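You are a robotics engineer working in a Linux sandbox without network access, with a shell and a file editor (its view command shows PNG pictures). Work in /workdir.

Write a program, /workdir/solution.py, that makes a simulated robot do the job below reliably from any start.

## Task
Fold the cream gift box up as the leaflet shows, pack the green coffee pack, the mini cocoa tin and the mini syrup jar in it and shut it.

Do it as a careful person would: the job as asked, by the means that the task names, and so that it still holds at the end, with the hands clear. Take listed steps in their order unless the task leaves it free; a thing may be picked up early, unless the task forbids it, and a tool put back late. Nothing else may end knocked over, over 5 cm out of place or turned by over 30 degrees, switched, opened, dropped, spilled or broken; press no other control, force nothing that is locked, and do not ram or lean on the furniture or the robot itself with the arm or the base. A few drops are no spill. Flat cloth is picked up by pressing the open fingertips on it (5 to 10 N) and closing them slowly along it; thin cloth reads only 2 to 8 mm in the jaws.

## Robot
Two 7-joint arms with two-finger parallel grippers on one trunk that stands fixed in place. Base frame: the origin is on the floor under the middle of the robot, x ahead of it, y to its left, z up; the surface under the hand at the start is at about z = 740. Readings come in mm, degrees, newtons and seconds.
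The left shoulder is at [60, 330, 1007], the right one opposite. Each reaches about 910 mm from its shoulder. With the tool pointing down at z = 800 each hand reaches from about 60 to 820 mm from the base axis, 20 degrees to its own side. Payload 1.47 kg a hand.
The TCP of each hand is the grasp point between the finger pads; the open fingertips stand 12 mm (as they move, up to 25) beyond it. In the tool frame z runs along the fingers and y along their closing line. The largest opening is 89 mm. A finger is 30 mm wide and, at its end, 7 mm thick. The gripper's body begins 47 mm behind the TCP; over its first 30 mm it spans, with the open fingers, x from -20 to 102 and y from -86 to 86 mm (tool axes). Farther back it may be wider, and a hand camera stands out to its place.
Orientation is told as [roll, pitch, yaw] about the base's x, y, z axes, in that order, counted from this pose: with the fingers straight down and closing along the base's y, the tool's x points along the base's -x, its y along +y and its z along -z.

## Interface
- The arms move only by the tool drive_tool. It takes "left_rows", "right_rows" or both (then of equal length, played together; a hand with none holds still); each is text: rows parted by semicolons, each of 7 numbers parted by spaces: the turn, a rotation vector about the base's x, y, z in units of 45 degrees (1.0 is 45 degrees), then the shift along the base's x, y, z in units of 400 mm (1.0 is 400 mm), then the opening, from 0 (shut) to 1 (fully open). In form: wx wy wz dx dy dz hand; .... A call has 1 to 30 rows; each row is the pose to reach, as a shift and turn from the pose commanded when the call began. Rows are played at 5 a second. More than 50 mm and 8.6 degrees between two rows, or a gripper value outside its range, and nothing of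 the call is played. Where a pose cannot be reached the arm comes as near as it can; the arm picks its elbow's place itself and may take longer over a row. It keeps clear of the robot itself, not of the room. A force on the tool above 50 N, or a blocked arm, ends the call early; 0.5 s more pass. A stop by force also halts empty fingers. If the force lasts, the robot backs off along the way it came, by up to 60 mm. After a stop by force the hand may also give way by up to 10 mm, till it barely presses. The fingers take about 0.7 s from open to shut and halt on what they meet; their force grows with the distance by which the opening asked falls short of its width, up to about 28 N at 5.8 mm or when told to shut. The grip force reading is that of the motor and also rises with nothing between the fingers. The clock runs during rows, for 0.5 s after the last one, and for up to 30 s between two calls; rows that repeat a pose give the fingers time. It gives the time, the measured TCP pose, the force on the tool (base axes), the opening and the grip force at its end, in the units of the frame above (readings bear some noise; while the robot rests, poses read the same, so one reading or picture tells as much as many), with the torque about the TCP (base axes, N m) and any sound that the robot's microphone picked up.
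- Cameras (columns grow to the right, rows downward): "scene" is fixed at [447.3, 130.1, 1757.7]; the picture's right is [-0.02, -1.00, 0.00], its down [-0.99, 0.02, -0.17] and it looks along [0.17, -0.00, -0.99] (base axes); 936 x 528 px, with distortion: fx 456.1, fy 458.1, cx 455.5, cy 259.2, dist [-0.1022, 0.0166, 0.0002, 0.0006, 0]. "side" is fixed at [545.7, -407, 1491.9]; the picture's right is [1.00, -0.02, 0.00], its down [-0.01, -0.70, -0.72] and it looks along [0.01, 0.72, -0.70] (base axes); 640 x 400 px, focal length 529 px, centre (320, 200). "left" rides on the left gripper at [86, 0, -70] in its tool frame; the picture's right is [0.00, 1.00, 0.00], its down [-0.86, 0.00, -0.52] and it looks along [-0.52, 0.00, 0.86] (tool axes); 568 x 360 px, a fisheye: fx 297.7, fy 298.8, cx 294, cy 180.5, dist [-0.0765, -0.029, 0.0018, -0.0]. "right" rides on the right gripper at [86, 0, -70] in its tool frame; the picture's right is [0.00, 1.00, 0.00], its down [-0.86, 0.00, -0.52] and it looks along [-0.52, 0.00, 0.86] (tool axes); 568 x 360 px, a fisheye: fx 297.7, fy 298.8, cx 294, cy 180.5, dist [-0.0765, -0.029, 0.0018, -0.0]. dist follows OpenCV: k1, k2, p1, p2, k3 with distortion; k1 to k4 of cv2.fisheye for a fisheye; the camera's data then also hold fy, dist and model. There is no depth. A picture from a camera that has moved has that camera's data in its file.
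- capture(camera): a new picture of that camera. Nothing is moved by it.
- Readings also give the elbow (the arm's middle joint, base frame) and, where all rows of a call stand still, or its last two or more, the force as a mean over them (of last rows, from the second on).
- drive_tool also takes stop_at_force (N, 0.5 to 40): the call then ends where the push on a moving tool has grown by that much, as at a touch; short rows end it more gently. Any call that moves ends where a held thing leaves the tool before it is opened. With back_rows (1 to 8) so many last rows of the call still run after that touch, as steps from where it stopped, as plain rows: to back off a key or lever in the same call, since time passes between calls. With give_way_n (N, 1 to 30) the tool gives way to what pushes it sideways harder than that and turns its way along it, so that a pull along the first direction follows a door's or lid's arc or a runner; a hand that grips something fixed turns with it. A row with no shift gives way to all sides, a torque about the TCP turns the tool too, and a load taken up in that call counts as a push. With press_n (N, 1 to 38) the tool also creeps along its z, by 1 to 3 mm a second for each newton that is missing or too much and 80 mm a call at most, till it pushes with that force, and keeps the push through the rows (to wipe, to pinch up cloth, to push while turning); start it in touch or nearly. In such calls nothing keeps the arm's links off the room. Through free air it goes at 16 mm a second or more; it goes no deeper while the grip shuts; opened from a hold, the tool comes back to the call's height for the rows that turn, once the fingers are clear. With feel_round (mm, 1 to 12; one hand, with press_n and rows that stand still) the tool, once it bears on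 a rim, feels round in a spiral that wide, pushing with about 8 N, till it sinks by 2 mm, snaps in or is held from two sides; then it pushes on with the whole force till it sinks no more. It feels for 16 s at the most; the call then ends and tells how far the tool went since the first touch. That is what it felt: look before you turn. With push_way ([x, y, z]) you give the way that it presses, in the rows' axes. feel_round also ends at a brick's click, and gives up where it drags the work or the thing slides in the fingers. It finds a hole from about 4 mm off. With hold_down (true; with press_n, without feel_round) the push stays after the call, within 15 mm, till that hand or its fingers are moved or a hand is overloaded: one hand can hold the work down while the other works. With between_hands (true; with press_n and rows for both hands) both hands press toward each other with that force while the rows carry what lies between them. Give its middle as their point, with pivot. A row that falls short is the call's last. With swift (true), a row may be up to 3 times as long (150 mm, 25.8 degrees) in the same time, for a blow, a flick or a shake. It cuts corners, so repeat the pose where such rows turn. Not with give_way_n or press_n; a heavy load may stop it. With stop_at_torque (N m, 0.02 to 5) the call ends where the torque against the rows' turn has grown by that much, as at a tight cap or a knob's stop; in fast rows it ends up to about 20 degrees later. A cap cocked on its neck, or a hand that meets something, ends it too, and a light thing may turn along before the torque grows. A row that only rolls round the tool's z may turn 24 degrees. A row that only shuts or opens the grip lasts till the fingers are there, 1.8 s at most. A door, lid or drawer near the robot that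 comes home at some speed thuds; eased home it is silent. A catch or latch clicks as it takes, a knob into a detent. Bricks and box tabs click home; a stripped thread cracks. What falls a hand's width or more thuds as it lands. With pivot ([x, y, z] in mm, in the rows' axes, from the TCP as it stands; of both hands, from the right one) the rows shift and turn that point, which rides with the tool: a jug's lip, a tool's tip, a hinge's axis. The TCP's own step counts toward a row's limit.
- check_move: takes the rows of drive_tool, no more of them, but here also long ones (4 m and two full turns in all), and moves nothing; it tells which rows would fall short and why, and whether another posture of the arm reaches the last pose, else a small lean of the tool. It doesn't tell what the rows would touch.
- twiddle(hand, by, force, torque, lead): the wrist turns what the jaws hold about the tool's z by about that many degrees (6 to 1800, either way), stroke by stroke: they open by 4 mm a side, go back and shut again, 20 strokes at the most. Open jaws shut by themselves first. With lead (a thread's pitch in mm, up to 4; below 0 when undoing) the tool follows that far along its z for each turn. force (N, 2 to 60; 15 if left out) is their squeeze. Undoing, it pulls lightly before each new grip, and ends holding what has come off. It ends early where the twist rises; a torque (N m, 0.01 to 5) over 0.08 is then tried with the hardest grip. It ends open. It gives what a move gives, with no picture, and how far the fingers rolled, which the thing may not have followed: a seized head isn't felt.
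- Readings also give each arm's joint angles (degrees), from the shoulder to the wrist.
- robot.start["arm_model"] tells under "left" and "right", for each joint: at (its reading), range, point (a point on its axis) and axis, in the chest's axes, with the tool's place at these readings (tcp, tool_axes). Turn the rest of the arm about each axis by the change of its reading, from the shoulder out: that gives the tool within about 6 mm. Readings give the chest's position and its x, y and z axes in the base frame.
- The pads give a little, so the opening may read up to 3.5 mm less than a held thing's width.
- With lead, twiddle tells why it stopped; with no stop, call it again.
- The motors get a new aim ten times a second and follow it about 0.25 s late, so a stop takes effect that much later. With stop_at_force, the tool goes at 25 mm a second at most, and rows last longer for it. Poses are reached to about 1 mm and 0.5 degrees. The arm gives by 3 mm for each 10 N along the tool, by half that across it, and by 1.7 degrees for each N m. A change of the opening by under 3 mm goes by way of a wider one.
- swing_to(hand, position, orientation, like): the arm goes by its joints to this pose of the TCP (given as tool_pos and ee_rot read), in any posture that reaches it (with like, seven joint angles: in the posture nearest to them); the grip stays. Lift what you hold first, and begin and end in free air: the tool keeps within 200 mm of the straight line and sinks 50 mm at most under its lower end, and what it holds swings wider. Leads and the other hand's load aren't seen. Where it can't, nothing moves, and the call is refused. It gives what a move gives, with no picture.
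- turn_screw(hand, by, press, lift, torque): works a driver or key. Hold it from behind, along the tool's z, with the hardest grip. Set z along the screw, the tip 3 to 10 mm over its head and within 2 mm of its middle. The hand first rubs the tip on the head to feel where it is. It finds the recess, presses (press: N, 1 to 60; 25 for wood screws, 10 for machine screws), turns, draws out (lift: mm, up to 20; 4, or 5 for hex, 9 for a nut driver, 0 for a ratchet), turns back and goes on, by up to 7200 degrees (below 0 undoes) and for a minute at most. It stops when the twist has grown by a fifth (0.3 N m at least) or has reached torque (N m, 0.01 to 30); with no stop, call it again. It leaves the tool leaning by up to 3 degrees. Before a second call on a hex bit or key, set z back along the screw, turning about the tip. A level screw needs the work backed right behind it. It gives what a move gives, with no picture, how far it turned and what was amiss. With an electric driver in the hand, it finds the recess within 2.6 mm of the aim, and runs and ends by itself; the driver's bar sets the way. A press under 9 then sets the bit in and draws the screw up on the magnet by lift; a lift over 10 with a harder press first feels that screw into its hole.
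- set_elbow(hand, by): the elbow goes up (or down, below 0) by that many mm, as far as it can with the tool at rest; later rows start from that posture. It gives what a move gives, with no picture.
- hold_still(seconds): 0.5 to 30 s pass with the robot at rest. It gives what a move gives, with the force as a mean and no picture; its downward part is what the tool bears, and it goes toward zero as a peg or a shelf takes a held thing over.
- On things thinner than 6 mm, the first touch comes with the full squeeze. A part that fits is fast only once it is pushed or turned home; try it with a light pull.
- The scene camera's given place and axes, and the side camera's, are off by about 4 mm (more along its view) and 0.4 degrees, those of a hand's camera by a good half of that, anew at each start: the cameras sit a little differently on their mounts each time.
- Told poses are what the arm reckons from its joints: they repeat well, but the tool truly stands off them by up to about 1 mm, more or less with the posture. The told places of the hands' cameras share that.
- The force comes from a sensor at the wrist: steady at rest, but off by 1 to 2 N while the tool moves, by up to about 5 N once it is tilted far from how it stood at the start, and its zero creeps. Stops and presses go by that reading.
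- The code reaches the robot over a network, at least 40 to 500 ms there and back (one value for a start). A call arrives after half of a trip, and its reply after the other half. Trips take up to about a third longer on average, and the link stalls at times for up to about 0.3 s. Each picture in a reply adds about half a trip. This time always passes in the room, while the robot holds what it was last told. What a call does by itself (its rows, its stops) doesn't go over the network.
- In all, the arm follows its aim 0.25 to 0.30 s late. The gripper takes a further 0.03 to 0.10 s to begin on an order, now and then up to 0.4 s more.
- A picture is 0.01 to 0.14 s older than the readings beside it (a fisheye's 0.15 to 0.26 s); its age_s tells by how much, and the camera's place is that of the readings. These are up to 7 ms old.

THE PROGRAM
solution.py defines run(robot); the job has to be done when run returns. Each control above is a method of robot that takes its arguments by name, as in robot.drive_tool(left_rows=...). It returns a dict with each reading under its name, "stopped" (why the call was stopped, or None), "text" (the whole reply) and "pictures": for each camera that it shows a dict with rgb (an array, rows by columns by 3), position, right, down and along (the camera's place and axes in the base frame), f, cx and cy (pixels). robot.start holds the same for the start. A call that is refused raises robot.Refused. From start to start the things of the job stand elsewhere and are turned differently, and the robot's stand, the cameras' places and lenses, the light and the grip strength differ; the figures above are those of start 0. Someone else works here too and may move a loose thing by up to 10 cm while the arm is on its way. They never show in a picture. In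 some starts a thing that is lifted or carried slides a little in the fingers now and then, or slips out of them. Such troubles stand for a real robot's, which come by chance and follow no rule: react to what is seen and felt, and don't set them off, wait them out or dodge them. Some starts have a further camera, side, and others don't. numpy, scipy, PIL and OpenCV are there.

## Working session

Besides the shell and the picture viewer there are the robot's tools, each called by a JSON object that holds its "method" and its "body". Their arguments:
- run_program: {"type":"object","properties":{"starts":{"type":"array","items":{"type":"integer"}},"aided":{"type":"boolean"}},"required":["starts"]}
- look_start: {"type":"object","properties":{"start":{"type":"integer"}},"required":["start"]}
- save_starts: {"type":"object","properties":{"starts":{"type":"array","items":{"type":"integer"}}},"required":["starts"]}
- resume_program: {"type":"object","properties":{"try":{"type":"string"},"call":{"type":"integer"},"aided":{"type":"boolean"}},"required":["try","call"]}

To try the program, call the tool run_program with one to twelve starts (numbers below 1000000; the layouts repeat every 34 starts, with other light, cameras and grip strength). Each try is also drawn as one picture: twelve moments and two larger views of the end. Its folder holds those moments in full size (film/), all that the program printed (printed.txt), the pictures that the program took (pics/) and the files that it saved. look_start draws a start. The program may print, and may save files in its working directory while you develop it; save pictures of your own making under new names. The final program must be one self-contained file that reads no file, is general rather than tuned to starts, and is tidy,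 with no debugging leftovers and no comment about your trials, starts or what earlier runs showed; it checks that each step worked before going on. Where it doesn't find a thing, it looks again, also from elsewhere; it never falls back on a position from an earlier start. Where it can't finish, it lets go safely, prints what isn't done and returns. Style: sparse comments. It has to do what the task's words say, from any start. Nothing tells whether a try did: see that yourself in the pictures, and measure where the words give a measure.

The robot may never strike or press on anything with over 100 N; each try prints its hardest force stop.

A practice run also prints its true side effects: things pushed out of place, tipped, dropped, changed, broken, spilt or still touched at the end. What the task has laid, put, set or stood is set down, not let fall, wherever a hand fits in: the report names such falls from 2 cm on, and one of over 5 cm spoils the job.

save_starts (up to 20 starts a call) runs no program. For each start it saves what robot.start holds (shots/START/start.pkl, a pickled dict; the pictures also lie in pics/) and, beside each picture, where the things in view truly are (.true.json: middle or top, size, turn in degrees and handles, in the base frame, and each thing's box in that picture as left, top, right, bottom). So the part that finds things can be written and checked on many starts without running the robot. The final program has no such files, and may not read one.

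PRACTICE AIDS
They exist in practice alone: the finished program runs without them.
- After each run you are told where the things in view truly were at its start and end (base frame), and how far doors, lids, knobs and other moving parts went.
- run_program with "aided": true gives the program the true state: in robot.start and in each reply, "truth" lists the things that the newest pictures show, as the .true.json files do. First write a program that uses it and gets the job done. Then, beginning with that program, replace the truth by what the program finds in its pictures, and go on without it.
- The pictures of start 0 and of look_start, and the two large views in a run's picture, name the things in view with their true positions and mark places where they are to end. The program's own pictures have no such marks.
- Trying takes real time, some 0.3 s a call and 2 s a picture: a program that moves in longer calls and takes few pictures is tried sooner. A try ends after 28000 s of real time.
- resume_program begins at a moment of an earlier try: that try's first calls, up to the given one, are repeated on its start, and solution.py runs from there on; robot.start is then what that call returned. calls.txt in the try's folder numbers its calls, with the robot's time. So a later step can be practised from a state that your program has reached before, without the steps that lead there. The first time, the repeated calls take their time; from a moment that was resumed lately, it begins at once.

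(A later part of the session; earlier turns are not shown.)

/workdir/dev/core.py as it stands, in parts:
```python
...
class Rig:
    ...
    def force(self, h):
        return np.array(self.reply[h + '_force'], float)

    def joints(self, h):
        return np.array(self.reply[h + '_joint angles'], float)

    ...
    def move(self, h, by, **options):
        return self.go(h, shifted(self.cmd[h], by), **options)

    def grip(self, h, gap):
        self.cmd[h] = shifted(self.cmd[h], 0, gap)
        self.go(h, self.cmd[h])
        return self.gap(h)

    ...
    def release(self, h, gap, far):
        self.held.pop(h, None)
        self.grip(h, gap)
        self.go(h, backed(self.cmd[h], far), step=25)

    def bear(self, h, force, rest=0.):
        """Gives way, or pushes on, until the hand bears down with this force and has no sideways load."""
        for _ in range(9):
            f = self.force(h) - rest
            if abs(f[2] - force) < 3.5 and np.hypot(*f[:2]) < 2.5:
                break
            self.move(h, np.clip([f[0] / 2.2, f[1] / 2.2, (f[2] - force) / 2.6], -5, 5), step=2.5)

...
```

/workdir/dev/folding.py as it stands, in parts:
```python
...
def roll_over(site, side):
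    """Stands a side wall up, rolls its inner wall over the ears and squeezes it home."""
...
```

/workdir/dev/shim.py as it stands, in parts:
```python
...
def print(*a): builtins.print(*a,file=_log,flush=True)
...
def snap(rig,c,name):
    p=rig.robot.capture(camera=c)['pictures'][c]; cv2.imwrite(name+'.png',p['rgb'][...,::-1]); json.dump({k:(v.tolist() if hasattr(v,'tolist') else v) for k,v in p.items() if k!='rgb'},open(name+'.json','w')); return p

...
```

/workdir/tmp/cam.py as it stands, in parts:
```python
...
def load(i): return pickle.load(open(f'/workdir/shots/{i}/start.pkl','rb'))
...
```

```bash
cd /workdir; cat dev/main.py dev/shim.py; cat mk.sh rs.sh lg.sh last.sh; ls runs | tail; ls runs/050_start8
```

```text
def steps_for(site):
    return [('find the box', site.survey),
            ('raise the front wall', lambda: raise_front(site)),
            ('raise the back wall', lambda: raise_back(site)),
            ('turn in the left ears', lambda: fold_side(site, 1)),
            ('turn in the right ears', lambda: fold_side(site, -1)),
            ('lock the left wall', lambda: lock_left(site)),
            ('lock the right wall', lambda: lock_right(site)),
            ('seat the side walls', lambda: seat_walls(site)),
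            *[('pack the ' + item.name, lambda item=item: pack(site, item)) for item in site.items],
            ('bend the tuck flap', lambda: bend_tuck(site)),
            ('fold the right wing', lambda: fold_wing(site, -1)),
            ('fold the left wing', lambda: fold_wing(site, 1)),
            ('shut the lid', lambda: shut_lid(site)),
            ('check the lid', lambda: check_lid(site))]


def stand_back(site):
    """Sets down any load, lets go and takes both hands away."""
    rig = site.rig
    for h in HANDS:
        try:
            if h in rig.held and rig.gap(h) > 20:
                rig.feel(h, -Z, 2, 90, 3)
            if h in rig.held:
                rig.release(h, min(rig.gap(h) + 18, SPAN), 70)
            elif rig.cmd[h][0][2] < TABLE + 150:
                rig.go(h, backed(rig.cmd[h], 70), step=15)
        except (Trouble, rig.robot.Refused) as trouble:
            print('While letting go:', trouble)
    try:
        rig.park(*HANDS)
    except (Trouble, rig.robot.Refused) as trouble:
        print('While moving away:', trouble)


def work(site):
    steps = steps_for(site)
    for number, (name, step) in enumerate(steps):
        for attempt in range(3):
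            try:
                note(site.rig, '== ' + name)
                step()
                break
            except (Trouble, site.rig.robot.Refused) as trouble:
                print('Trouble in the step "%s": %s' % (name, trouble))
                stand_back(site)
        else:
            print('Not done:', ', '.join(name for name, _ in steps[number:]))
            return
    stand_back(site)
    print('The box is folded, packed and shut.')


def run(robot):
    work(Site(Rig(robot)))


# ---- dev shim ----
import builtins, json, time
np.set_printoptions(precision=1,suppress=True,linewidth=200)
_log=open('log.txt','w')
_jl=open('joints.txt','w')
def print(*a): builtins.print(*a,file=_log,flush=True)
MODEL={'left': {'at': [-66.89, -62.67, 31.98, 135.38, 28.77, 101.67, 135.32], 'range': [[-175.0, 175.0], [-116.0, 118.0], [-175.0, 175.0], [-3.0, 181.0], [-175.0, 175.0], [-95.0, 178.0], [-175.0, 175.0]], 'point': [[60.0, 330.0, 0.0], [60.0, 330.0, 0.0], [-42.2, 90.6, 134.5], [-8.6, 98.5, 174.1], [246.7, 297.7, 310.0], [246.7, 297.7, 310.0], [301.0, 350.9, 213.0]], 'axis': [[0.0, 0.0, -1.0], [-0.9198, 0.3925, 0.0], [0.3487, 0.8171, -0.4592], [-0.6847, 0.5566, 0.4705], [-0.6977, -0.6872, -0.2025], [-0.7016, 0.7126, -0.001], [-0.0009, 0.0006, 1.0]], 'slides': [False, False, False, False, False, False, False], 'tcp': [301.1, 350.8, 63.2], 'tool_axes': [[-1.0, 0.0021, -0.0009], [0.0021, 1.0, -0.0006], [0.0009, -0.0006, -1.0]]}, 'right': {'at': [36.18, 12.6, 6.88, 90.8, -1.54, 76.71, -136.75], 'range': [[-175.0, 175.0], [-116.0, 118.0], [-175.0, 175.0], [-3.0, 181.0], [-175.0, 175.0], [-95.0, 178.0], [-175.0, 175.0]], 'point': [[60.0, -330.0, 0.0], [60.0, -330.0, 0.0], [111.6, -292.3, 285.9], [148.9, -257.2, 274.6], [406.1, -18.1, 271.1], [406.1, -18.1, 271.1], [461.5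, 34.0, 174.1]], 'axis': [[0.0, 0.0, 1.0], [-0.5903, 0.8072, 0.0], [0.1761, 0.1288, 0.9759], [-0.6804, 0.7323, 0.0261], [0.7088, 0.6668, -0.2302], [-0.6852, 0.7284, -0.0001], [-0.0001, -0.0003, -1.0]], 'slides': [False, False, False, False, False, False, False], 'tcp': [461.4, 33.9, 24.3], 'tool_axes': [[-1.0, -0.0001, 0.0001], [-0.0001, 1.0, -0.0003], [-0.0001, -0.0003, -1.0]]}}
TRUTH={}; FRESH={}
class Spy:
    def __init__(s,robot):
        s.r=robot; s.start=dict(robot.start); s.start.setdefault('arm_model',MODEL); s.Refused=robot.Refused; s.n=0; s.t=s.start.get('t',0); s.note(s.start)
    def note(s,r):
        s.t=r.get('t',s.t)
        if 'left_joint angles' in r: _jl.write(json.dumps([s.n]+[r[h+k] for h in HANDS for k in('_joint angles','_tool_pos','_ee_rot','_elbow','_force','_finger_gap')])+'\n'); _jl.flush()
        if r.get('truth'):
            FRESH.clear()
            for t in r['truth']: k=t['name'].replace('cream gift box ',''); TRUTH[k]=FRESH[k]=t
        odd={k:v for k,v in r.items() if k not in('text','truth','pictures','t','stopped','arm_model','taken','age_s') and not k.startswith(('left_','right_','chest','stops so far','stopped')) and 'joints allow' not in k}
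        if odd or r.get('stopped'): print('   ! call',s.n,(r.get('stopped') or '')[:90],str(odd)[:200])
    def __getattr__(s,name):
        def f(**kw):
            s.n+=1; r=getattr(s.r,name)(**kw); s.note(r)
            if name=='swing_to': print('   swing',kw['hand'],np.array(kw['like']).round(),np.array(r[kw['hand']+'_joint angles']).round(),r['t'])
            return r
        return f
PIV={'front wall':(-51.4,0),'back wall':(51.4,0),'left outer wall':(0,93.2),'right outer wall':(0,-93.2),'cream gift box':(0,0)}
def truebox():
    t=TRUTH['cream gift box']; P=[];Q=[]
    for k,uv in PIV.items():
        if k in FRESH: P.append(uv); Q.append(FRESH[k].get('pivot',FRESH[k]['centre'])[:2])
    yaw=t['yaw']+90
    if len(P)<3: return Frame.flat(*t['centre'][:2],yaw)
    P=np.array(P,float);Q=np.array(Q,float); p=P-P.mean(0); q=Q-Q.mean(0)
    y2=np.degrees(np.arctan2((p[:,0]*q[:,1]-p[:,1]*q[:,0]).sum(),(p*q).sum())); yaw=yaw+np.clip(wrap(y2-yaw),-.5,.5)*.7
    return Frame.flat(*(Q.mean(0)-rot(Z,yaw)[:2,:2]@P.mean(0)),yaw)
SHORT={'front wall':'F','back wall':'B','lid':'lid','tuck flap':'tuck'}
for s_,S_ in(('left','L'),('right','R')): SHORT.update({s_+' front ear':S_+'fe',s_+' back ear':S_+'be',s_+' outer wall':S_+'o',s_+' wall top':S_+'t',s_+' inner wall':S_+'i',s_+' lid wing':S_+'w'})
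def st(rig,tag,h=None,B=None):
    t=TRUTH.get('cream gift box')
    s='%s c%d t%.0f '%(tag,rig.robot.n,rig.robot.t)
    if h: s+='F%s gap%.1f '%(rig.force(h) if B is None else B.R.T@rig.force(h),rig.gap(h))
    if t: s+=' '.join('%s%s%.0f'%(v,'=' if k in FRESH else '~',TRUTH[k]['now']) for k,v in SHORT.items() if k in TRUTH and abs(TRUTH[k]['now'])>1.5)+' box%s %.0f t%s'%([int(c) for c in t['centre']],wrap(t['yaw']+90),t['tilt'])
    print(s)
def snap(rig,c,name):
    p=rig.robot.capture(camera=c)['pictures'][c]; cv2.imwrite(name+'.png',p['rgb'][...,::-1]); json.dump({k:(v.tolist() if hasattr(v,'tolist') else v) for k,v in p.items() if k!='rgb'},open(name+'.json','w')); return p

def note(rig,tag,h=None): st(rig,tag+(' '+h[0].upper() if h else ''),h)

import pickle, base64
def _fr(f): return f and (f.o.tolist(),f.R.tolist())
def save_state(site,name):
    r=site.rig
    pickle.dump(dict(step=name,n=r.robot.n,box=_fr(site.box),edges=site.edges,wall=r.wall,leaflet=_fr(r.leaflet),mounts={k:v.tolist() for k,v in site.mounts.items()},
        angles=site.angles,loose=site.loose,items=[(_fr(i.frame),i.packed) for i in site.items],held=r.held,cmd={h:(c[0].tolist(),c[1].tolist(),float(c[2])) for h,c in r.cmd.items()},truth=TRUTH),open('state_%d.pkl'%r.robot.n,'wb'))
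def load_state(robot,text):
    d=pickle.loads(base64.b64decode(text)); TRUTH.update(d['truth']); spy=Spy(robot); spy.n=d['n']; site=Site(Rig(spy)); r=site.rig
    fr=lambda f: f and Frame(f[0],np.array(f[1]))
    site.box,site.edges,r.wall,r.leaflet,site.angles,site.loose,r.held=fr(d['box']),d['edges'],d['wall'],fr(d['leaflet']),d['angles'],d['loose'],d['held']
    for k,v in d['mounts'].items(): site.mounts[k][:]=v
    for i,(f,p) in zip(site.items,d['items']): i.frame,i.packed=fr(f),p
    r.cmd={h:(np.array(c[0]),np.array(c[1]),c[2]) for h,c in d['cmd'].items()}
    site.shape({})
    return site,d['step']
_steps_for=steps_for
FIRST=LAST=None
def steps_for(site):
    steps=_steps_for(site); names=[n for n,_ in steps]
    steps=steps[names.index(FIRST) if FIRST else 0:names.index(LAST)+1 if LAST else None]
    def wrapped(name,step):
        def f():
            if hasattr(site.rig.robot,'n'): save_state(site,name)
            step()
            if name==LAST: save_state(site,(names+[''])[names.index(name)+1]); raise Done
        return f
    return [(n,wrapped(n,s)) for n,s in steps]
class Done(Exception): pass
VERB=False
_play=Rig.play
def _vplay(rig,paths,*a,**k):
    _play(rig,paths,*a,**k)
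    if VERB:
        h=list(paths)[0]; B=truebox() if TRUTH else WORLD
        st(rig,'   . %s %s'%(h[0].upper(),B.into(rig.point(h,tip(rig.gap(h))))),h)
Rig.play=_vplay
#!/bin/bash
# dev build: ./mk.sh ['last step'] ; ./rs.sh for resumes
cd /workdir; cat dev/core.py dev/eyes.py dev/site.py dev/opening.py dev/folding.py dev/packing.py dev/closing.py dev/main.py dev/shim.py > solution.py
[ "$1" = base ] && exit
[ -n "$1" ] && echo "LAST='$1'" >> solution.py
cat >> solution.py <<'Q'
def run(robot):
    try: work(Site(Rig(Spy(robot))))
    except Done: pass
Q
python3 -m py_compile solution.py
#!/bin/bash
# ./rs.sh RUNDIR CALL ['last step' | -]   ('-': body of test(site,rig) from stdin)
cd /workdir; ./mk.sh base
echo "STATE='$(base64 -w0 runs/$1/state_$2.pkl)'" >> solution.py
if [ "$3" = - ]; then cat > tmp/run.txt; cat tmp/run.txt >> solution.py; cat >> solution.py <<'Q'
def run(robot):
    site,_=load_state(robot,STATE); test(site,site.rig)
Q
else [ -n "$3" ] && echo "LAST='$3'" >> solution.py
cat >> solution.py <<'Q'
def run(robot):
    global FIRST
    site,FIRST=load_state(robot,STATE)
    try: work(site)
    except Done: pass
Q
fi; python3 -m py_compile solution.py
#!/bin/bash
# ./lg.sh [run prefix] [from pattern]: compact log
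cd /workdir/runs; d=$(ls -d ${1:-[0-9]}* | sort -n | tail -1); echo $d
grep -v "swing \(left\|right\)${X:+\|$X}" $d/log.txt | sed -n "/${2:-.}/,\$p" | sed -E '/^(plan|==|spot)/s/ (F\[|[A-Za-z]+[=~]|box\[).*//; s/ [A-Za-z]+~-?[0-9]+//g' | cut -c1-${W:-200}; tail -3 $d/printed.txt
#!/bin/bash
cd /workdir/runs; d=$(ls | sort -n | tail -1); echo $d; cd $d; cut -c1-${W:-260} log.txt | tail -${N:-80}; tail -5 printed.txt
rm -f /workdir/tmp/a.png; [ $# -gt 0 ] && python3 - "$@" <<'P'
import cv2,sys,numpy as np,os
ims=[]
for n in sys.argv[1:]:
    if not os.path.exists(n+'.png'): continue
    i=cv2.imread(n+'.png')
    if i.shape[0]==360: i=i[::-1,::-1]
    if i.shape[0]==528: i=i[100:400,230:710]
    i=cv2.resize(i,(640,400)).copy(); cv2.putText(i,n,(5,20),0,.7,(0,255,255),2); ims.append(i)
if not ims: sys.exit()
c=2 if len(ims)<=4 else 3
while len(ims)%c: ims.append(ims[0]*0)
cv2.imwrite('/workdir/tmp/a.png',np.vstack([np.hstack(ims[k:k+c]) for k in range(0,len(ims),c)]))
P
true
043_start0
044_start0
045_start1
045_start8
046_start1
046_start8
047_start8
048_start8
049_start8
050_start8
calls.txt
film
film.png
joints.txt
log.txt
pics
printed.txt
solution.py
state_113.pkl
state_137.pkl
state_177.pkl
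state_193.pkl
state_207.pkl
state_209.pkl
state_53.pkl
state_96.pkl
```

```bash
cd /workdir; ./lg.sh 050 'lock the left' ; sed -n '170,215p' runs/050_start8/calls.txt | cut -c1-250; ls runs/050_start8/film runs/050_start8/pics
```

```text
050_start8
== lock the left wall c137 t239
locate [464.4  16.6] 0.1 share 0.51/0.49 c139 t239 F=90 B=62 Lfe=84 Lbe=73 Lo=34 Rfe=84 Ro=38 box[465, 16, 742] 0 t0
plan 0 least 25 R c139 t239
take pair of ears R c143 t249 F[-0.2 -0.8  0. ] gap3.0 F=90 Lfe=84 Lbe=73 Lo=34 Rfe=92 Rbe=92 Ro=37 box[465, 16, 742] 0 t0
ears R c159 t264 F[1.1 0.9 7.1] gap3.0 F=91 Lfe=85 Lbe=73 Lo=28 Rfe=90 Rbe=90 Ro=32 box[464, 15, 742] 0 t0
gauge back 87 (37/2) c161 t264 F=91 Lfe=85 Lbe=73 Lo=28 Rfe=90 Rbe=90 Ro=32 box[464, 15, 742] 0 t0
locate [462.6  17.1] 0.3 share 0.35/0.33 c165 t268 F=91 B=85 Lfe=85 Rfe=90 Rbe=90 Ro=32 box[463, 15, 742] 0 t0
gauge front 91 (58/2) c167 t268 F=91 B=85 Lfe=85 Rfe=90 Rbe=90 Ro=32 box[463, 15, 742] 0 t0
plan 0 least 30 swing L c167 t268
down L c172 t283 F[-0.3 -2.   1.3] gap36.5 Lfe=89 Lbe=90 Lo=89 Lt=96 Li=57 Rfe=90 Rbe=90 Ro=32 box[464, 14, 741] 0 t0
take side wall L c177 t290 F[-2.1 -1.6  0. ] gap9.5 Lfe=90 Lbe=90 Lo=90 Lt=71 Li=110 Rfe=89 Rbe=89 Ro=30 box[464, 17, 742] 0 t0
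rolled L c177 t290 F[-2.1 -1.6  0. ] gap9.5 Lfe=90 Lbe=90 Lo=90 Lt=71 Li=110 Rfe=89 Rbe=89 Ro=30 box[464, 17, 742] 0 t0
== lock the right wall c177 t290
plan 0 least 38 swing R c179 t293
down R c184 t306 F[-0.2  0.8  2.3] gap36.5 Lfe=90 Lbe=90 Lo=90 Lt=71 Li=109 Rfe=90 Rbe=90 Ro=90 Rt=79 Ri=71 box[466, 16, 742] 1 t0
take side wall R c189 t313 F[-0.4 -0.8  0. ] gap9.1 Lfe=90 Lbe=90 Lo=90 Lt=71 Li=109 Rfe=90 Rbe=90 Ro=90 Rt=70 Ri=110 box[466, 17, 742] 0 t0
rolled R c189 t313 F[-0.4 -0.8  0. ] gap9.1 Lfe=90 Lbe=90 Lo=90 Lt=71 Li=109 Rfe=90 Rbe=90 Ro=90 Rt=70 Ri=110 box[466, 17, 742] 0 t0
== seat the side walls c193 t318
plan 0 least 41 R c193 t318
rim at 65.4 R c202 t328 F[-12.   -9.2  31.8] gap9.5 F=81 Lfe=90 Lbe=89 Lo=90 Lt=73 Li=106 Rfe=90 Rbe=90 Ro=90 Rt=66 Ri=113 box[444, 22, 776] 2 t41
Trouble in the step "seat the side walls": the right wall did not seat
plan 0 least 30 swing L c205 t333
   ! call 207 stopped (left hand): the force on the tool passed its limit at 59 N (the readings are from {}
While moving away: a swing was stopped: stopped (left hand): the force on the tool passed its limit at 59 N (the readings are from after the stop); the commanded pose is now the measured one
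== seat the side walls c207 t337
plan 0 least 41 R c207 t337
Trouble in the step "seat the side walls": a move was stopped: the hand fell short
plan 0 least 30 swing L c208 t338
   ! call 209 stopped in row 2 (right hand): the force on the tool passed its limit at 57 N (the reading {}
While moving away: a move was stopped: stopped in row 2 (right hand): the force on the tool passed its limit at 57 N (the readings are from after the stop); the commanded pose is now the measured one
== seat the side walls c209 t339
plan 0 least 41 R c209 t339
   ! call 211 stopped in row 2 (right hand): the force on the tool passed its limit at 52 N (the reading {}
Trouble in the step "seat the side walls": a move was stopped: stopped in row 2 (right hand): the force on the tool passed its limit at 52 N (the readings are from after the stop); the commanded pose 
plan 2 least 3 L c211 t342
   ! call 212 stopped in row 5 (right hand): the force on the tool passed its limit at 68 N (the reading {}
While moving away: a move was stopped: stopped in row 5 (right hand): the force on the tool passed its limit at 68 N (the readings are from after the stop); the commanded pose is now the measured one
Not done: seat the side walls, pack the coffee pack, pack the cocoa tin, pack the syrup jar, bend the tuck flap, fold the right wing, fold the left wing, shut the lid, check the lid
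170 275.3 s drive_tool
171 278.8 s drive_tool
172 282.6 s drive_tool
173 284.1 s drive_tool
174 285.3 s drive_tool
175 286.8 s drive_tool
176 288.3 s drive_tool
177 289.8 s drive_tool
178 291.5 s drive_tool
179 292.9 s drive_tool
180 294.6 s drive_tool
181 296.6 s swing_to
182 299.1 s drive_tool
183 302.6 s drive_tool
184 306.4 s drive_tool
185 308.1 s drive_tool
186 309.3 s drive_tool
187 310.7 s drive_tool
188 311.8 s drive_tool
189 313.3 s drive_tool
190 314.3 s drive_tool
191 315.5 s drive_tool
192 316.6 s drive_tool
193 317.9 s drive_tool
194 319.6 s drive_tool
195 321.8 s drive_tool
196 322.6 s drive_tool
197 323.4 s drive_tool
198 324.2 s drive_tool
199 325.0 s drive_tool
200 325.9 s drive_tool
201 326.7 s drive_tool
202 327.5 s drive_tool
203 329.2 s drive_tool
204 330.8 s drive_tool
205 333.0 s drive_tool
206 334.0 s drive_tool
207 336.6 s swing_to
208 338.2 s drive_tool
209 339.4 s drive_tool
210 340.9 s drive_tool
211 342.3 s drive_tool
212 344.3 s drive_tool
runs/050_start8/film:
00_0s.png
01_31s.png
02_59s.png
03_86s.png
04_96s.png
05_111s.png
06_148s.png
07_173s.png
08_202s.png
09_239s.png
10_284s.png
11_344s.png

runs/050_start8/pics:
067_left.json
067_left.png
068_scene.json
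068_scene.png
069_left.json
069_left.png
070_scene.json
070_scene.png
071_left.json
071_left.png
072_scene.json
072_scene.png
077_scene.json
077_scene.png
078_left.json
078_left.png
086_left.json
086_left.png
087_scene.json
087_scene.png
088_left.json
088_left.png
117_scene.json
117_scene.png
118_left.json
118_left.png
119_scene.json
119_scene.png
120_left.json
120_left.png
137_scene.json
137_scene.png
138_left.json
138_left.png
147_scene.json
147_scene.png
148_left.json
148_left.png
164_scene.json
164_scene.png
165_left.json
165_left.png
166_scene.json
166_scene.png
167_left.json
167_left.png
189_scene.json
189_scene.png
190_left.json
190_left.png
193_scene.json
193_scene.png
194_left.json
194_left.png
195_scene.json
195_scene.png
196_left.json
196_left.png
```

View /workdir/runs/050_start8/film.png

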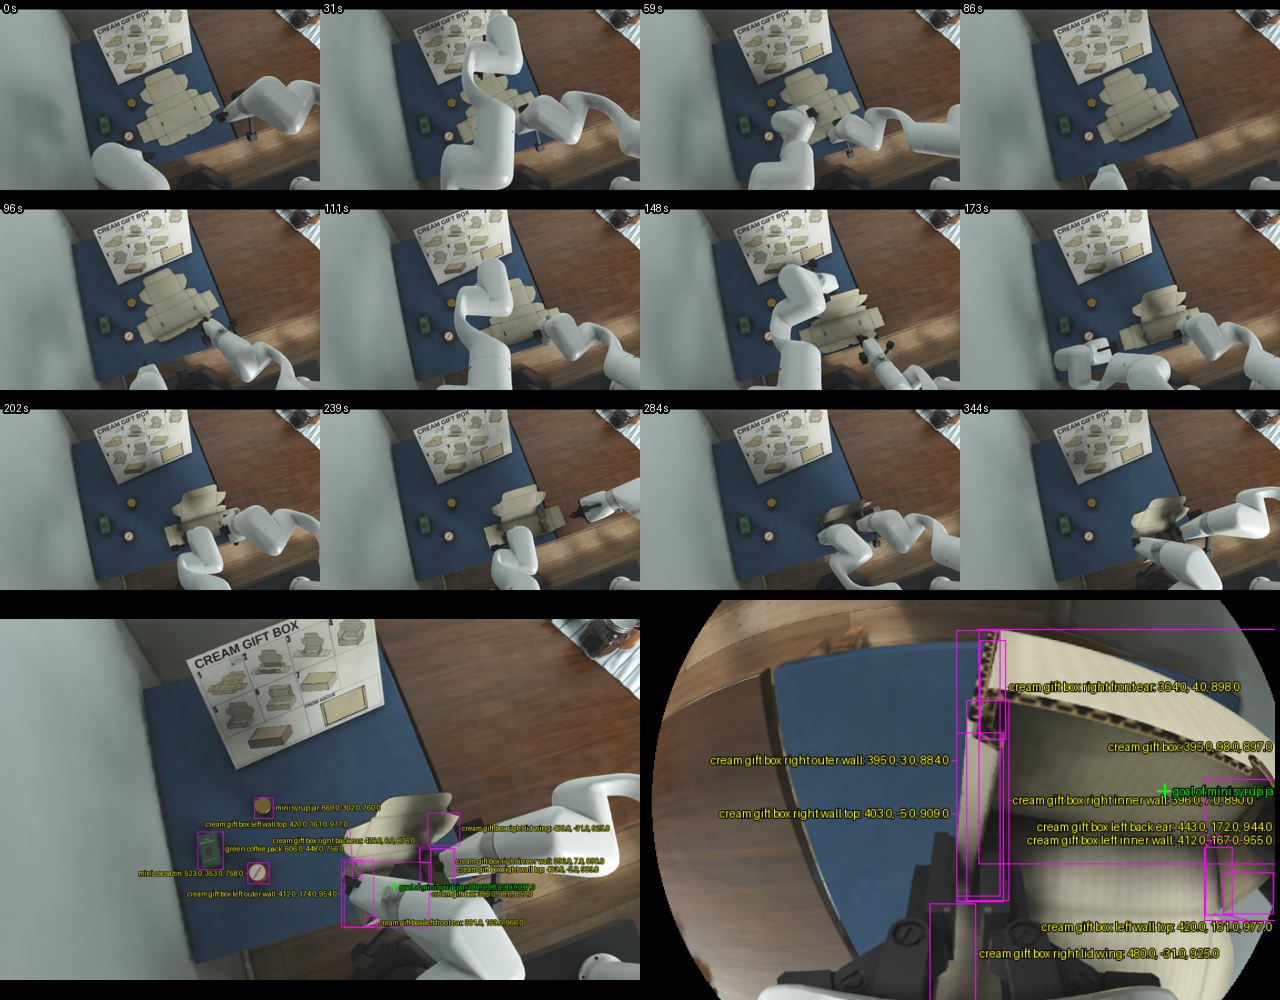

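```bash
cd /workdir; python3 - <<'P'
import json,numpy as np
np.set_printoptions(precision=1,suppress=True,linewidth=200)
for l in open('runs/050_start8/joints.txt'):
    r=json.loads(l)
    if 176<=r[0]<=204:
        print(r[0],'L',np.array(r[2]),np.array(r[5]),r[6],' R',np.array(r[8]),np.array(r[11]),r[12])
P
grep -n "def roll_over" -A45 dev_ctx4/steps.py
```

```text
176 L [455.  105.6 782.4] [-0.1 -3.2  0.1] 14.8  R [459.6 -74.3 772. ] [0.  3.5 6.2] 3.0
177 L [454.2 107.  782.1] [-2.1 -1.6  0. ] 9.5  R [459.7 -74.8 772.1] [0.1 3.  6.4] 3.0
178 L [454.5 106.7 782. ] [-0.6 -2.3  0.2] 9.5  R [460.2 -74.3 772.9] [0.4 1.3 1.9] 30.0
179 L [454.5 107.2 782. ] [ 0.2  0.  -0.2] 9.1  R [444.  -79.  856.6] [-0.4  0.   0. ] 30.0
180 L [454.6 107.2 782. ] [ 0.  -0.4  0. ] 9.1  R [ 443.7  -78.8 1009.5] [-0.2  0.2 -0.1] 30.0
181 L [454.6 107.2 782. ] [ 0.1 -0.6 -0.2] 9.1  R [ 449.8 -218.8 1009.7] [-0.2  0.   0.1] 30.0
182 L [454.6 107.2 782. ] [0.1 0.  0.1] 9.1  R [ 450.8 -219.4  779.8] [-0.4 -0.1  0.1] 0.0
183 L [454.7 107.4 782. ] [0.2 0.6 0.3] 9.1  R [450.6 -97.4 842.6] [-0.7 -0.8 -0.2] 0.0
184 L [454.7 106.7 781.9] [ 0.2 -1.   0. ] 9.1  R [455.9 -66.9 782.2] [-0.2  0.8  2.3] 36.5
185 L [454.7 106.6 782. ] [-0.3 -2.2  0.1] 9.1  R [455.6 -68.2 781.9] [-0.1  2.5 -0.3] 28.1
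186 L [454.7 106.5 782.1] [ 0.  -2.1  0.7] 9.1  R [456.  -70.2 782.3] [-0.4  2.4 -0.7] 20.1
187 L [454.7 106.8 782.1] [-0.1 -1.6  0.5] 9.1  R [455.5 -71.7 782.3] [-0.2  1.4  0.1] 15.6
188 L [454.7 107.1 782.1] [-0.3 -0.7  0.4] 9.1  R [456.  -73.5 781.8] [-0.3  0.7  0. ] 10.6
189 L [455.  107.1 782.4] [0.  0.8 0.5] 9.1  R [456.1 -73.8 781.5] [-0.4 -0.8  0. ] 9.1
190 L [454.9 107.  782.4] [ 0.  -0.4  0.2] 24.3  R [456.1 -73.  781.9] [-0.3  0.5 -0.1] 9.1
191 L [446.  107.2 841. ] [ 0.2 -0.3  0.1] 24.3  R [456.1 -73.1 781.9] [-0.4  0.4  0. ] 9.1
192 L [446.  107.2 841. ] [ 0.  -0.6 -0.1] 24.3  R [456.  -72.7 782.1] [0.  0.8 0.9] 24.7
193 L [446.  107.2 841. ] [ 0.  -0.5  0.2] 24.3  R [446.6 -73.6 842.1] [-0.3  0.2  0. ] 24.7
194 L [446.8 106.8 842.1] [ 2.6 -0.8  1.5] 24.3  R [448.8 -71.8 866.9] [-2.9  0.8 -2.1] 9.9
195 L [447.  108.1 840.6] [ 3.8  0.4 -1.2] 23.9  R [454.8 -71.1 830.4] [-4.7 -1.   4.5] 9.5
196 L [446.9 108.1 840.5] [ 4.2  0.6 -1.8] 23.9  R [454.7 -71.  830.3] [-5.5 -2.1  8.5] 9.5
197 L [446.8 108.3 840.3] [ 4.2  0.9 -2. ] 23.9  R [454.7 -70.7 830.2] [-6.9 -3.7 12.9] 9.5
198 L [446.8 108.6 840.2] [ 4.6  1.4 -2.3] 23.9  R [454.7 -70.4 829.9] [-9.2 -5.4 17.9] 9.5
199 L [446.9 108.6 840.2] [ 4.4  1.4 -2.3] 23.9  R [454.5 -70.2 829.7] [-8.9 -5.3 21.1] 9.5
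200 L [446.9 108.8 840.1] [ 4.7  1.9 -2.6] 23.9  R [454.6 -69.9 829.6] [-10.   -6.8  25.5] 9.5
201 L [446.8 109.1 840. ] [ 4.7  2.3 -2.8] 23.9  R [455.  -69.4 829.2] [-10.5  -7.6  27.7] 9.5
202 L [446.4 109.5 839.9] [ 4.1  2.8 -3.2] 23.6  R [454.9 -69.  828.8] [-12.   -9.2  31.8] 9.5
203 L [446.9 107.7 845.2] [-0.1  2.4  7.9] 24.3  R [447.6 -74.  884.5] [ 0.2 -1.9 -8.4] 12.5
204 L [436.5 107.5 908.4] [ 4.1  0.3 -4.8] 24.3  R [446.3 -67.7 892.1] [-4.7 -0.2  4.5] 9.5
213:def roll_over(rig, box, side):
214-    """Stands a side wall up, rolls its inner wall over the ears and squeezes it home."""
215-    h = HAND[side]
216-
217-    def heel(a, r, lean):
218-        return box.at([-12, side * (HALF_WIDTH + r * cos(a)), r * sin(a)], leaning(side, -X, lean, 8), 0,
219-                      tip(0, 0, -side * 13) - 10 * Z)
220-
221-    def inner(v, w, lean, gap, u=-12):
222-        return box.at([u, side * v, w], leaning(side, -X, lean, 8), gap, tip(gap, 0, -side * (gap / 2 + 3)))
223-
224-    def astride(gap):
225-        return box.at([-4, side * (EAR_HINGE - .25 * max(gap - 10, 0)), 18], leaning(side, -X, 0, 8), gap)
226-
227-    rise = [heel(*k) for k in ((25, 130, 30), (30, 105, 32), (45, 96, 34), (60, 96, 32), (75, 96, 28), (88, 96, 25))]
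228-    over = [inner(90 - r * sin(a) + 5 * cos(a), 54 + r * cos(a), lean, gap) for a, r, lean, gap in
229-            ((20, 38, 20, 10), (40, 35, 15, 20), (60, 31, 10, 28), (80, 28, 5, 36), (90, 27, 0, 36))]
230-    rig.enter(h, rise + over + [astride(36)])
231-    for p in rise:
232-        rig.go(h, p, step=14)
233-        st(rig,'rise',h)
234-    snap(rig,h,h+'r1')
235-    for p in over:
236-        rig.go(h, p, step=10)
237-        st(rig,'over',h)
238-    for w in (42, 30, 18):
239-        rig.go(h, inner(63, w, 0, 36, -4), step=10)
240-        st(rig,'down',h)
241-    snap(rig,h,h+'r2'); snap(rig,'side',h+'r3')
242-    for gap in (28, 20, 14, 10, 0):
243-        rig.go(h, astride(gap), astride(gap), step=4)
244-        st(rig,'shut',h)
245-    snap(rig,h,h+'r4')
246-
247-
248-LID_HINGE = np.array([HALF_DEPTH + HEIGHT * cos(85), 0, CARD / 2 + HEIGHT * sin(85)])
249-
250-
251-def lid_frame(box, opening):
252-    """x from the hinge along the lid, z out of its inner face."""
253-    return box.sub(LID_HINGE, rot(Y, opening - 180))
254-
255-
256-def stand_off(R, normal):
257-    """How far the shut fingers stand out from their tip's middle along a direction."""
258-    return max(normal @ R @ p for x in (-1, 1) for y in (-1, 1) for p in ([15 * x, 6 * y, 0], [8 * x, 13 * y, -10]))
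```

```bash
cd /workdir; grep -n "seat the side walls c193" -B3 -A3 runs/050_start8/log.txt | cut -c1-330; python3 - <<'P'
import pickle
d=pickle.load(open('runs/050_start8/state_193.pkl','rb'))
for k,t in d['truth'].items(): print(k,{a:b for a,b in t.items() if a in('centre','now','tilt','yaw')})
print(d['angles'])
P
grep -n "lid=" runs/04[89]*/log.txt runs/050*/log.txt | cut -c1-200 | sed -n '1,200p' | awk '{print $1,$2,$3}' >/dev/null; grep -o "lid[=~]-\?[0-9]*" runs/050_start8/log.txt | uniq -c;  grep -o "lid[=~]-\?[0-9]*" runs/048_start8/log.txt | uniq -c; grep -o "lid[=~]-\?[0-9]*" runs/03[3-6]_start0/log.txt | uniq -c
```

```text
52-down R c184 t306 F[-0.2  0.8  2.3] gap36.5 F~82 B~85 Lfe=90 Lbe=90 Lo=90 Lt=71 Li=109 Rfe=90 Rbe=90 Ro=90 Rt=79 Ri=71 box[466, 16, 742] 1 t0
53-take side wall R c189 t313 F[-0.4 -0.8  0. ] gap9.1 F~82 B~85 Lfe=90 Lbe=90 Lo=90 Lt=71 Li=109 Rfe=90 Rbe=90 Ro=90 Rt=70 Ri=110 box[466, 17, 742] 0 t0
54-rolled R c189 t313 F[-0.4 -0.8  0. ] gap9.1 F~82 B~85 Lfe=90 Lbe=90 Lo=90 Lt=71 Li=109 Rfe=90 Rbe=90 Ro=90 Rt=70 Ri=110 box[466, 17, 742] 0 t0
55:== seat the side walls c193 t318 F=82 B~85 Lfe=90 Lbe=89 Lo=90 Lt=72 Li=106 Rfe=89 Rbe=89 Ro=88 Rt=63 Ri=93 box[438, 7, 782] 1 t41
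56-plan 0 least 41 R c193 t318 F[-0.3  0.2  0. ] gap24.7 F=82 B~85 Lfe=90 Lbe=89 Lo=90 Lt=72 Li=106 Rfe=89 Rbe=89 Ro=88 Rt=63 Ri=93 box[438, 7, 782] 1 t41
57-rim at 65.4 R c202 t328 F[-12.   -9.2  31.8] gap9.5 F=81 B~85 Lfe=90 Lbe=89 Lo=90 Lt=73 Li=106 Rfe=90 Rbe=90 Ro=90 Rt=66 Ri=113 box[444, 22, 776] 2 t41
58-Trouble in the step "seat the side walls": the right wall did not seat
cream gift box {'centre': [438.0, 7.0, 782.0], 'yaw': -89.0, 'tilt': 41}
green coffee pack {'centre': [606.0, 448.0, 756.0], 'yaw': 88.0, 'tilt': 0}
inside {'yaw': -89.0}
mini cocoa tin {'centre': [523.0, 353.0, 758.0], 'yaw': -46.0, 'tilt': 0}
mini syrup jar {'centre': [669.0, 302.0, 760.0], 'yaw': 159.0, 'tilt': 0}
right front ear {'centre': [433.0, -79.0, 831.0], 'now': 89.0}
right wall top {'centre': [474.0, -80.0, 829.0], 'now': 62.9}
right outer wall {'centre': [457.0, -85.0, 809.0], 'now': 88.0}
right inner wall {'centre': [461.0, -68.0, 812.0], 'now': 93.0}
front wall {'centre': [412.0, 11.0, 836.0], 'now': 81.6}
right back ear {'centre': [482.0, -82.0, 788.0], 'now': 89.1}
back wall {'centre': [519.0, 17.0, 767.0], 'now': 84.7}
left inner wall {'centre': [455.0, 96.0, 796.0], 'now': 106.4}
left front ear {'centre': [429.0, 100.0, 817.0], 'now': 89.5}
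left wall top {'centre': [470.0, 101.0, 814.0], 'now': 72.5}
left outer wall {'centre': [453.0, 102.0, 794.0], 'now': 89.7}
left back ear {'centre': [478.0, 98.0, 774.0], 'now': 89.4}
left lid wing {'centre': [525.0, 113.0, 843.0], 'now': 0.7}
lid {'centre': [526.0, 17.0, 842.0], 'now': -0.0}
right lid wing {'centre': [528.0, -83.0, 843.0], 'now': 0.1}
tuck flap {'centre': [532.0, 17.0, 914.0], 'now': -0.4}
gift box leaflet {'centre': [915.0, 153.0, 873.0], 'yaw': -81.0, 'tilt': 0}
{'front': np.float64(91.01652892561982), 'back': np.float64(87.0), 'left front ear': 90, 'left back ear': 90, 'left wall': 90, 'right front ear': 90, 'right back ear': 90, 'right wall': 90, 'left rim': 88, 'left inner wall': 92, 'right rim': 88, 'right inner wall': 92}
      1 lid=4
      2 lid=5
      1 lid=8
      2 lid=6
      2 lid=7
      1 runs/034_start0/log.txt:lid~26
```

```bash
cd /workdir; ./rs.sh 050_start8 177 - <<'Q'
def test(site,rig):
    global VERB; VERB=True
    h='left'
    for k in range(10):
        rig.move(h,-1.5*Z)
        if rig.force(h)[2]>38: break
    rig.bear(h,5)
    snap(rig,'left','a1')
    rig.release('right',30,90)
    VERB=False
    roll_over(site,-1)
    VERB=True
    h='right'
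    rig.grip(h,6.5)
    for k in range(10):
        rig.move(h,-1.5*Z)
        if rig.force(h)[2]>38: break
    rig.bear(h,5)
    snap(rig,'right','a2')
    rig.grip('right',16); rig.grip('right',24); rig.grip('right',36)
    snap(rig,'right','a3')
    rig.grip('left',16); rig.grip('left',24); rig.grip('left',36)
    snap(rig,'left','a4')
Q
```

```text
(no output)
```

{"method": "resume_program", "body": {"try": "050_start8", "call": 177, "aided": true}}

```text
start 8: the program ran to its end; ended at 339 s after 47 calls; force stops 0; side effects: gift is still touched; picture: runs/051_start8/film.png
truly, at the start (base frame, mm): cream gift box middle [552.0, 104.0, 741.0], turned -81.0 degrees; green coffee pack middle [606.0, 448.0, 756.0], turned 88.0 degrees; cream gift box inside top [556.0, 105.0, 743.0], turned -81.0 degrees; mini cocoa tin middle [523.0, 353.0, 758.0], turned -46.0 degrees; mini syrup jar middle [669.0, 302.0, 760.0], turned 159.0 degrees; cream gift box right front ear middle [494.0, -18.0, 741.0], turned to -0.0 degrees (shut 90.0, open 0.0); cream gift box right wall top middle [574.0, -42.0, 741.0], turned to -0.0 degrees (shut 90.0, open 0.0); cream gift box right outer wall middle [570.0, -14.0, 741.0], turned to -0.0 degrees (shut 90.0, open 0.0); cream gift box right inner wall middle [578.0, -70.0, 741.0], turned to 0.0 degrees (shut 90.0, open 0.0); cream gift box front wall middle [476.0, 93.0, 741.0], turned to 0.0 degrees (shut 90.0, open 0.0); cream gift box right back ear middle [643.0, 4.0, 741.0], turned to 0.0 degrees (shut 90.0, open 0.0); cream gift box back wall middle [628.0, 115.0, 741.0], turned to -0.0 degrees (shut 90.0, open 0.0); cream gift box left inner wall middle [526.0, 278.0, 741.0], turned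 to 0.0 degrees (shut 90.0, open 0.0); cream gift box left front ear middle [461.0, 204.0, 741.0], turned to -0.0 degrees (shut 90.0, open 0.0); cream gift box left wall top middle [530.0, 250.0, 741.0], turned to -0.0 degrees (shut 90.0, open 0.0); cream gift box left outer wall middle [534.0, 222.0, 741.0], turned to -0.0 degrees (shut 90.0, open 0.0)
truly, at the end (base frame, mm): cream gift box middle [466.0, 18.0, 741.0], turned -89.0 degrees; green coffee pack middle [606.0, 448.0, 756.0], turned 88.0 degrees; cream gift box inside top [470.0, 18.0, 743.0], turned -89.0 degrees; mini cocoa tin middle [523.0, 353.0, 758.0], turned -46.0 degrees; mini syrup jar middle [669.0, 302.0, 760.0], turned 159.0 degrees; cream gift box right outer wall middle [467.0, -76.0, 767.0], turned to 89.6 degrees (shut 90.0, open 0.0); cream gift box right inner wall middle [467.0, -69.0, 770.0], turned to 105.0 degrees (shut 90.0, open 0.0); cream gift box left inner wall middle [465.0, 104.0, 770.0], turned to 105.9 degrees (shut 90.0, open 0.0); cream gift box left wall top middle [465.0, 108.0, 794.0], turned to 72.9 degrees (shut 90.0, open 0.0); cream gift box left outer wall middle [465.0, 111.0, 767.0], turned to 89.6 degrees (shut 90.0, open 0.0); cream gift box right front ear middle [434.0, -73.0, 769.0], turned to 89.4 degrees (shut 90.0, open 0.0); cream gift box left front ear middle [432.0, 108.0, 769.0], turned to 89.4 degrees (shut 90.0, open 0.0); cream gift box right wall top middle [467.0, -72.0, 794.0], turned to 73.9 degrees (shut 90.0, open 0.0); cream gift box right back ear middle [499.0, -72.0, 768.0], turned to 89.4 degrees (shut 90.0, open 0.0); cream gift box left back ear middle [497.0, 108.0, 768.0], turned to 89.4 degrees (shut 90.0, open 0.0); cream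 gift box left lid wing middle [528.0, 119.0, 843.0], turned to 0.8 degrees (shut 90.0, open 0.0)
truly, parts that move: cream gift box right front ear turns from 90 (shut) to 0 (open) degrees: -0 at the start, -0 to 154.8 on the way, 89.4 at the end; cream gift box right wall top turns from 90 (shut) to 0 (open) degrees: -0 at the start, -0 to 81 on the way, 73.9 at the end; cream gift box right outer wall turns from 90 (shut) to 0 (open) degrees: -0 at the start, -0 to 90.5 on the way, 89.6 at the end; cream gift box right inner wall turns from 90 (shut) to 0 (open) degrees: 0 at the start, 0 to 109.6 on the way, 105 at the end; cream gift box front wall turns from 90 (shut) to 0 (open) degrees: 0 at the start, 0 to 92.3 on the way, 82 at the end; cream gift box right back ear turns from 90 (shut) to 0 (open) degrees: 0 at the start, -0.7 to 147.4 on the way, 89.4 at the end; cream gift box back wall turns from 90 (shut) to 0 (open) degrees: -0 at the start, -0 to 139.8 on the way, 84.3 at the end; cream gift box left inner wall turns from 90 (shut) to 0 (open) degrees: 0 at the start, 0 to 110.4 on the way, 105.9 at the end
```

```bash
cd /workdir; cut -c1-220 runs/051_start8/log.txt | sed -E 's/ [A-Za-z]+~-?[0-9]+//g; s/ (Lfe|Lbe|Rfe|Rbe)=[0-9]+//g'
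```

```text
   . L [-6.5 90.  17.3] c178 t290 F[-0.5 -1.5  0.8] gap9.1 Lo=90 Lt=70 Li=110 Ro=32 box[464, 17, 741] 0 t0
   . L [-6.6 90.  17. ] c179 t291 F[-2.8 -0.5  5.2] gap9.1 Lo=90 Lt=70 Li=110 Ro=32 box[464, 17, 741] 0 t0
   . L [-6.6 90.  17. ] c180 t291 F[-3.4 -0.3  7.1] gap9.1 Lo=90 Lt=70 Li=110 Ro=32 box[464, 17, 741] 0 t0
   . L [-6.5 89.9 17. ] c181 t292 F[-5.4  0.  10.9] gap9.1 Lo=90 Lt=70 Li=110 Ro=32 box[464, 17, 741] 0 t0
   . L [-6.7 90.3 17. ] c182 t293 F[-4.9  0.  13.2] gap9.1 Lo=90 Lt=70 Li=110 Ro=32 box[465, 16, 741] 0 t0
   . L [-6.7 90.3 17. ] c183 t294 F[-8.3  0.7 17.7] gap9.1 Lo=90 Lt=70 Li=110 Ro=32 box[465, 16, 741] 0 t0
   . L [-6.6 90.2 16.9] c184 t295 F[-8.5  0.7 20.5] gap9.1 Lo=90 Lt=70 Li=110 Ro=32 box[465, 16, 741] 0 t0
   . L [-6.5 90.2 16.9] c185 t295 F[-11.3   1.   24.7] gap9.5 Lo=90 Lt=70 Li=110 Ro=32 box[465, 16, 741] 0 t0
   . L [-6.4 90.1 16.8] c186 t296 F[-9.7  0.4 24.7] gap9.5 Lo=90 Lt=71 Li=110 Ro=32 box[465, 16, 741] 0 t0
   . L [-6.1 90.2 16.9] c187 t297 F[-10.8   0.7  29.2] gap9.5 Lo=90 Lt=71 Li=109 Ro=32 box[465, 16, 741] 0 t0
   . L [-6.2 90.2 16.9] c188 t298 F[ 5.  -0.7 14.9] gap9.5 Lo=90 Lt=72 Li=109 Ro=32 box[465, 16, 741] 0 t0
   . L [-6.5 90.  16.9] c189 t299 F[ 3.5 -1.6  8.3] gap9.5 Lo=90 Lt=72 Li=108 Ro=32 box[464, 16, 741] 0 t0
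   . L [-5.9 90.  16.9] c190 t300 F[ 0.2 -0.5  6.5] gap9.1 Lo=90 Lt=72 Li=108 Ro=32 box[464, 16, 741] 0 t0
   . R [ -0.5 -91.    9.1] c192 t302 F[0.  1.  1.6] gap30.0 Lo=90 Lt=72 Li=108 Ro=13 box[465, 16, 742] 0 t0
   . R [-16.8 -95.2  92.4] c193 t303 F[-0.3 -0.1  0. ] gap30.0 F=82 Lo=90 Lt=72 Li=108 box[465, 16, 742] 0 t0
plan 0 least 38 swing R c193 t303 F[-0.3 -0.1  0. ] gap30.0 F=82 Lo=90 Lt=72 Li=108 box[465, 16, 742] 0 t0
   swing right [  91.  -65.  -61.  133.  -45.   71. -132.] [  90.  -63.  -61.  133.  -43.   70. -133.] 306.8
down R c198 t316 F[-0.3  1.6  1.8] gap36.9 F=82 Lo=90 Lt=72 Li=108 Ro=90 Rt=80 Ri=68 box[466, 16, 741] 1 t0
take side wall R c203 t322 F[-0.9 -3.3  1.4] gap9.5 Lo=90 Lt=72 Li=108 Ro=90 Rt=71 Ri=110 box[466, 16, 741] 0 t0
rolled R c203 t322 F[-0.9 -3.3  1.4] gap9.5 Lo=90 Lt=72 Li=108 Ro=90 Rt=71 Ri=110 box[466, 16, 741] 0 t0
   . R [ -6.5 -90.5  18.2] c204 t323 F[-1.  -3.2  1.4] gap9.5 Lo=90 Lt=72 Li=108 Ro=90 Rt=71 Ri=110 box[466, 16, 741] 0 t0
   . R [ -6.8 -90.5  18.2] c205 t324 F[-2.1 -3.9  6.3] gap9.5 Lo=90 Lt=72 Li=108 Ro=90 Rt=71 Ri=110 box[466, 17, 741] 0 t0
   . R [ -6.8 -90.6  18.3] c206 t325 F[-1.  -4.8  7.7] gap9.1 Lo=90 Lt=72 Li=108 Ro=90 Rt=71 Ri=110 box[466, 17, 741] 0 t0
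   . R [ -6.8 -90.5  18.2] c207 t325 F[-2.3 -6.6 12.7] gap9.5 Lo=90 Lt=72 Li=108 Ro=90 Rt=71 Ri=110 box[466, 17, 741] 0 t0
   . R [ -6.8 -90.4  18.2] c208 t326 F[-2.6 -7.3 14.6] gap9.5 Lo=90 Lt=72 Li=108 Ro=90 Rt=70 Ri=110 box[466, 17, 741] 0 t0
   . R [ -6.8 -90.3  18.2] c209 t327 F[-3.  -8.1 16.8] gap9.5 Lo=90 Lt=72 Li=108 Ro=90 Rt=70 Ri=110 box[466, 17, 741] 0 t0
   . R [ -6.8 -90.6  18.2] c210 t328 F[ -5.8 -10.   21.9] gap9.5 Lo=90 Lt=72 Li=108 Ro=90 Rt=71 Ri=110 box[466, 17, 741] 0 t0
   . R [ -6.7 -90.5  18.1] c211 t329 F[ -4.9 -10.8  23.6] gap9.5 Lo=90 Lt=72 Li=108 Ro=90 Rt=71 Ri=109 box[466, 17, 741] 0 t0
   . R [ -6.7 -90.4  18.1] c212 t330 F[ -6.3 -12.7  28.2] gap9.5 Lo=90 Lt=72 Li=108 Ro=90 Rt=71 Ri=109 box[466, 17, 741] 0 t0
   . R [ -6.6 -90.4  17.8] c213 t330 F[ -6.9 -13.5  29.9] gap9.5 Lo=90 Lt=72 Li=108 Ro=90 Rt=73 Ri=107 box[466, 17, 741] 0 t0
   . R [ -6.5 -90.8   6.8] c214 t332 F[-0.6 -3.8  8.7] gap9.5 Lo=90 Lt=73 Li=108 Ro=90 Rt=75 Ri=106 box[466, 18, 741] 1 t0
   . R [ -6.4 -90.8   6.8] c215 t332 F[1.2 0.7 3.3] gap9.1 Lo=90 Lt=73 Li=108 Ro=90 Rt=75 Ri=105 box[466, 18, 741] 0 t0
   . R [ -7.5 -91.6   5.2] c217 t334 F[-1.1 -0.6  3.6] gap16.0 Lo=90 Lt=72 Li=108 Ro=90 Rt=74 Ri=105 box[466, 17, 742] 0 t0
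   . R [ -7.6 -91.6   4.7] c218 t335 F[-0.1 -0.6  2.9] gap23.9 Lo=90 Lt=73 Li=108 Ro=90 Rt=74 Ri=105 box[466, 17, 741] 0 t0
   . R [ -8.6 -91.7   5.1] c219 t336 F[-0.8 -0.5  2. ] gap35.7 Lo=90 Lt=72 Li=108 Ro=90 Rt=74 Ri=105 box[466, 17, 742] 1 t0
   . L [-6.6 90.  16.4] c221 t337 F[-0.1 -0.2 -0.1] gap16.3 Lo=90 Lt=73 Li=106 Ro=90 Rt=74 Ri=105 box[466, 18, 741] 1 t0
   . L [-6.6 89.9 16.3] c222 t338 F[-0.2 -0.2  0.1] gap24.3 Lo=90 Lt=73 Li=106 Ro=90 Rt=74 Ri=105 box[466, 18, 741] 1 t0
   . L [-6.8 89.9 17. ] c223 t339 F[-0.2 -0.2 -0.1] gap36.5 Lo=90 Lt=73 Li=106 Ro=90 Rt=74 Ri=105 box[466, 18, 741] 1 t0
```

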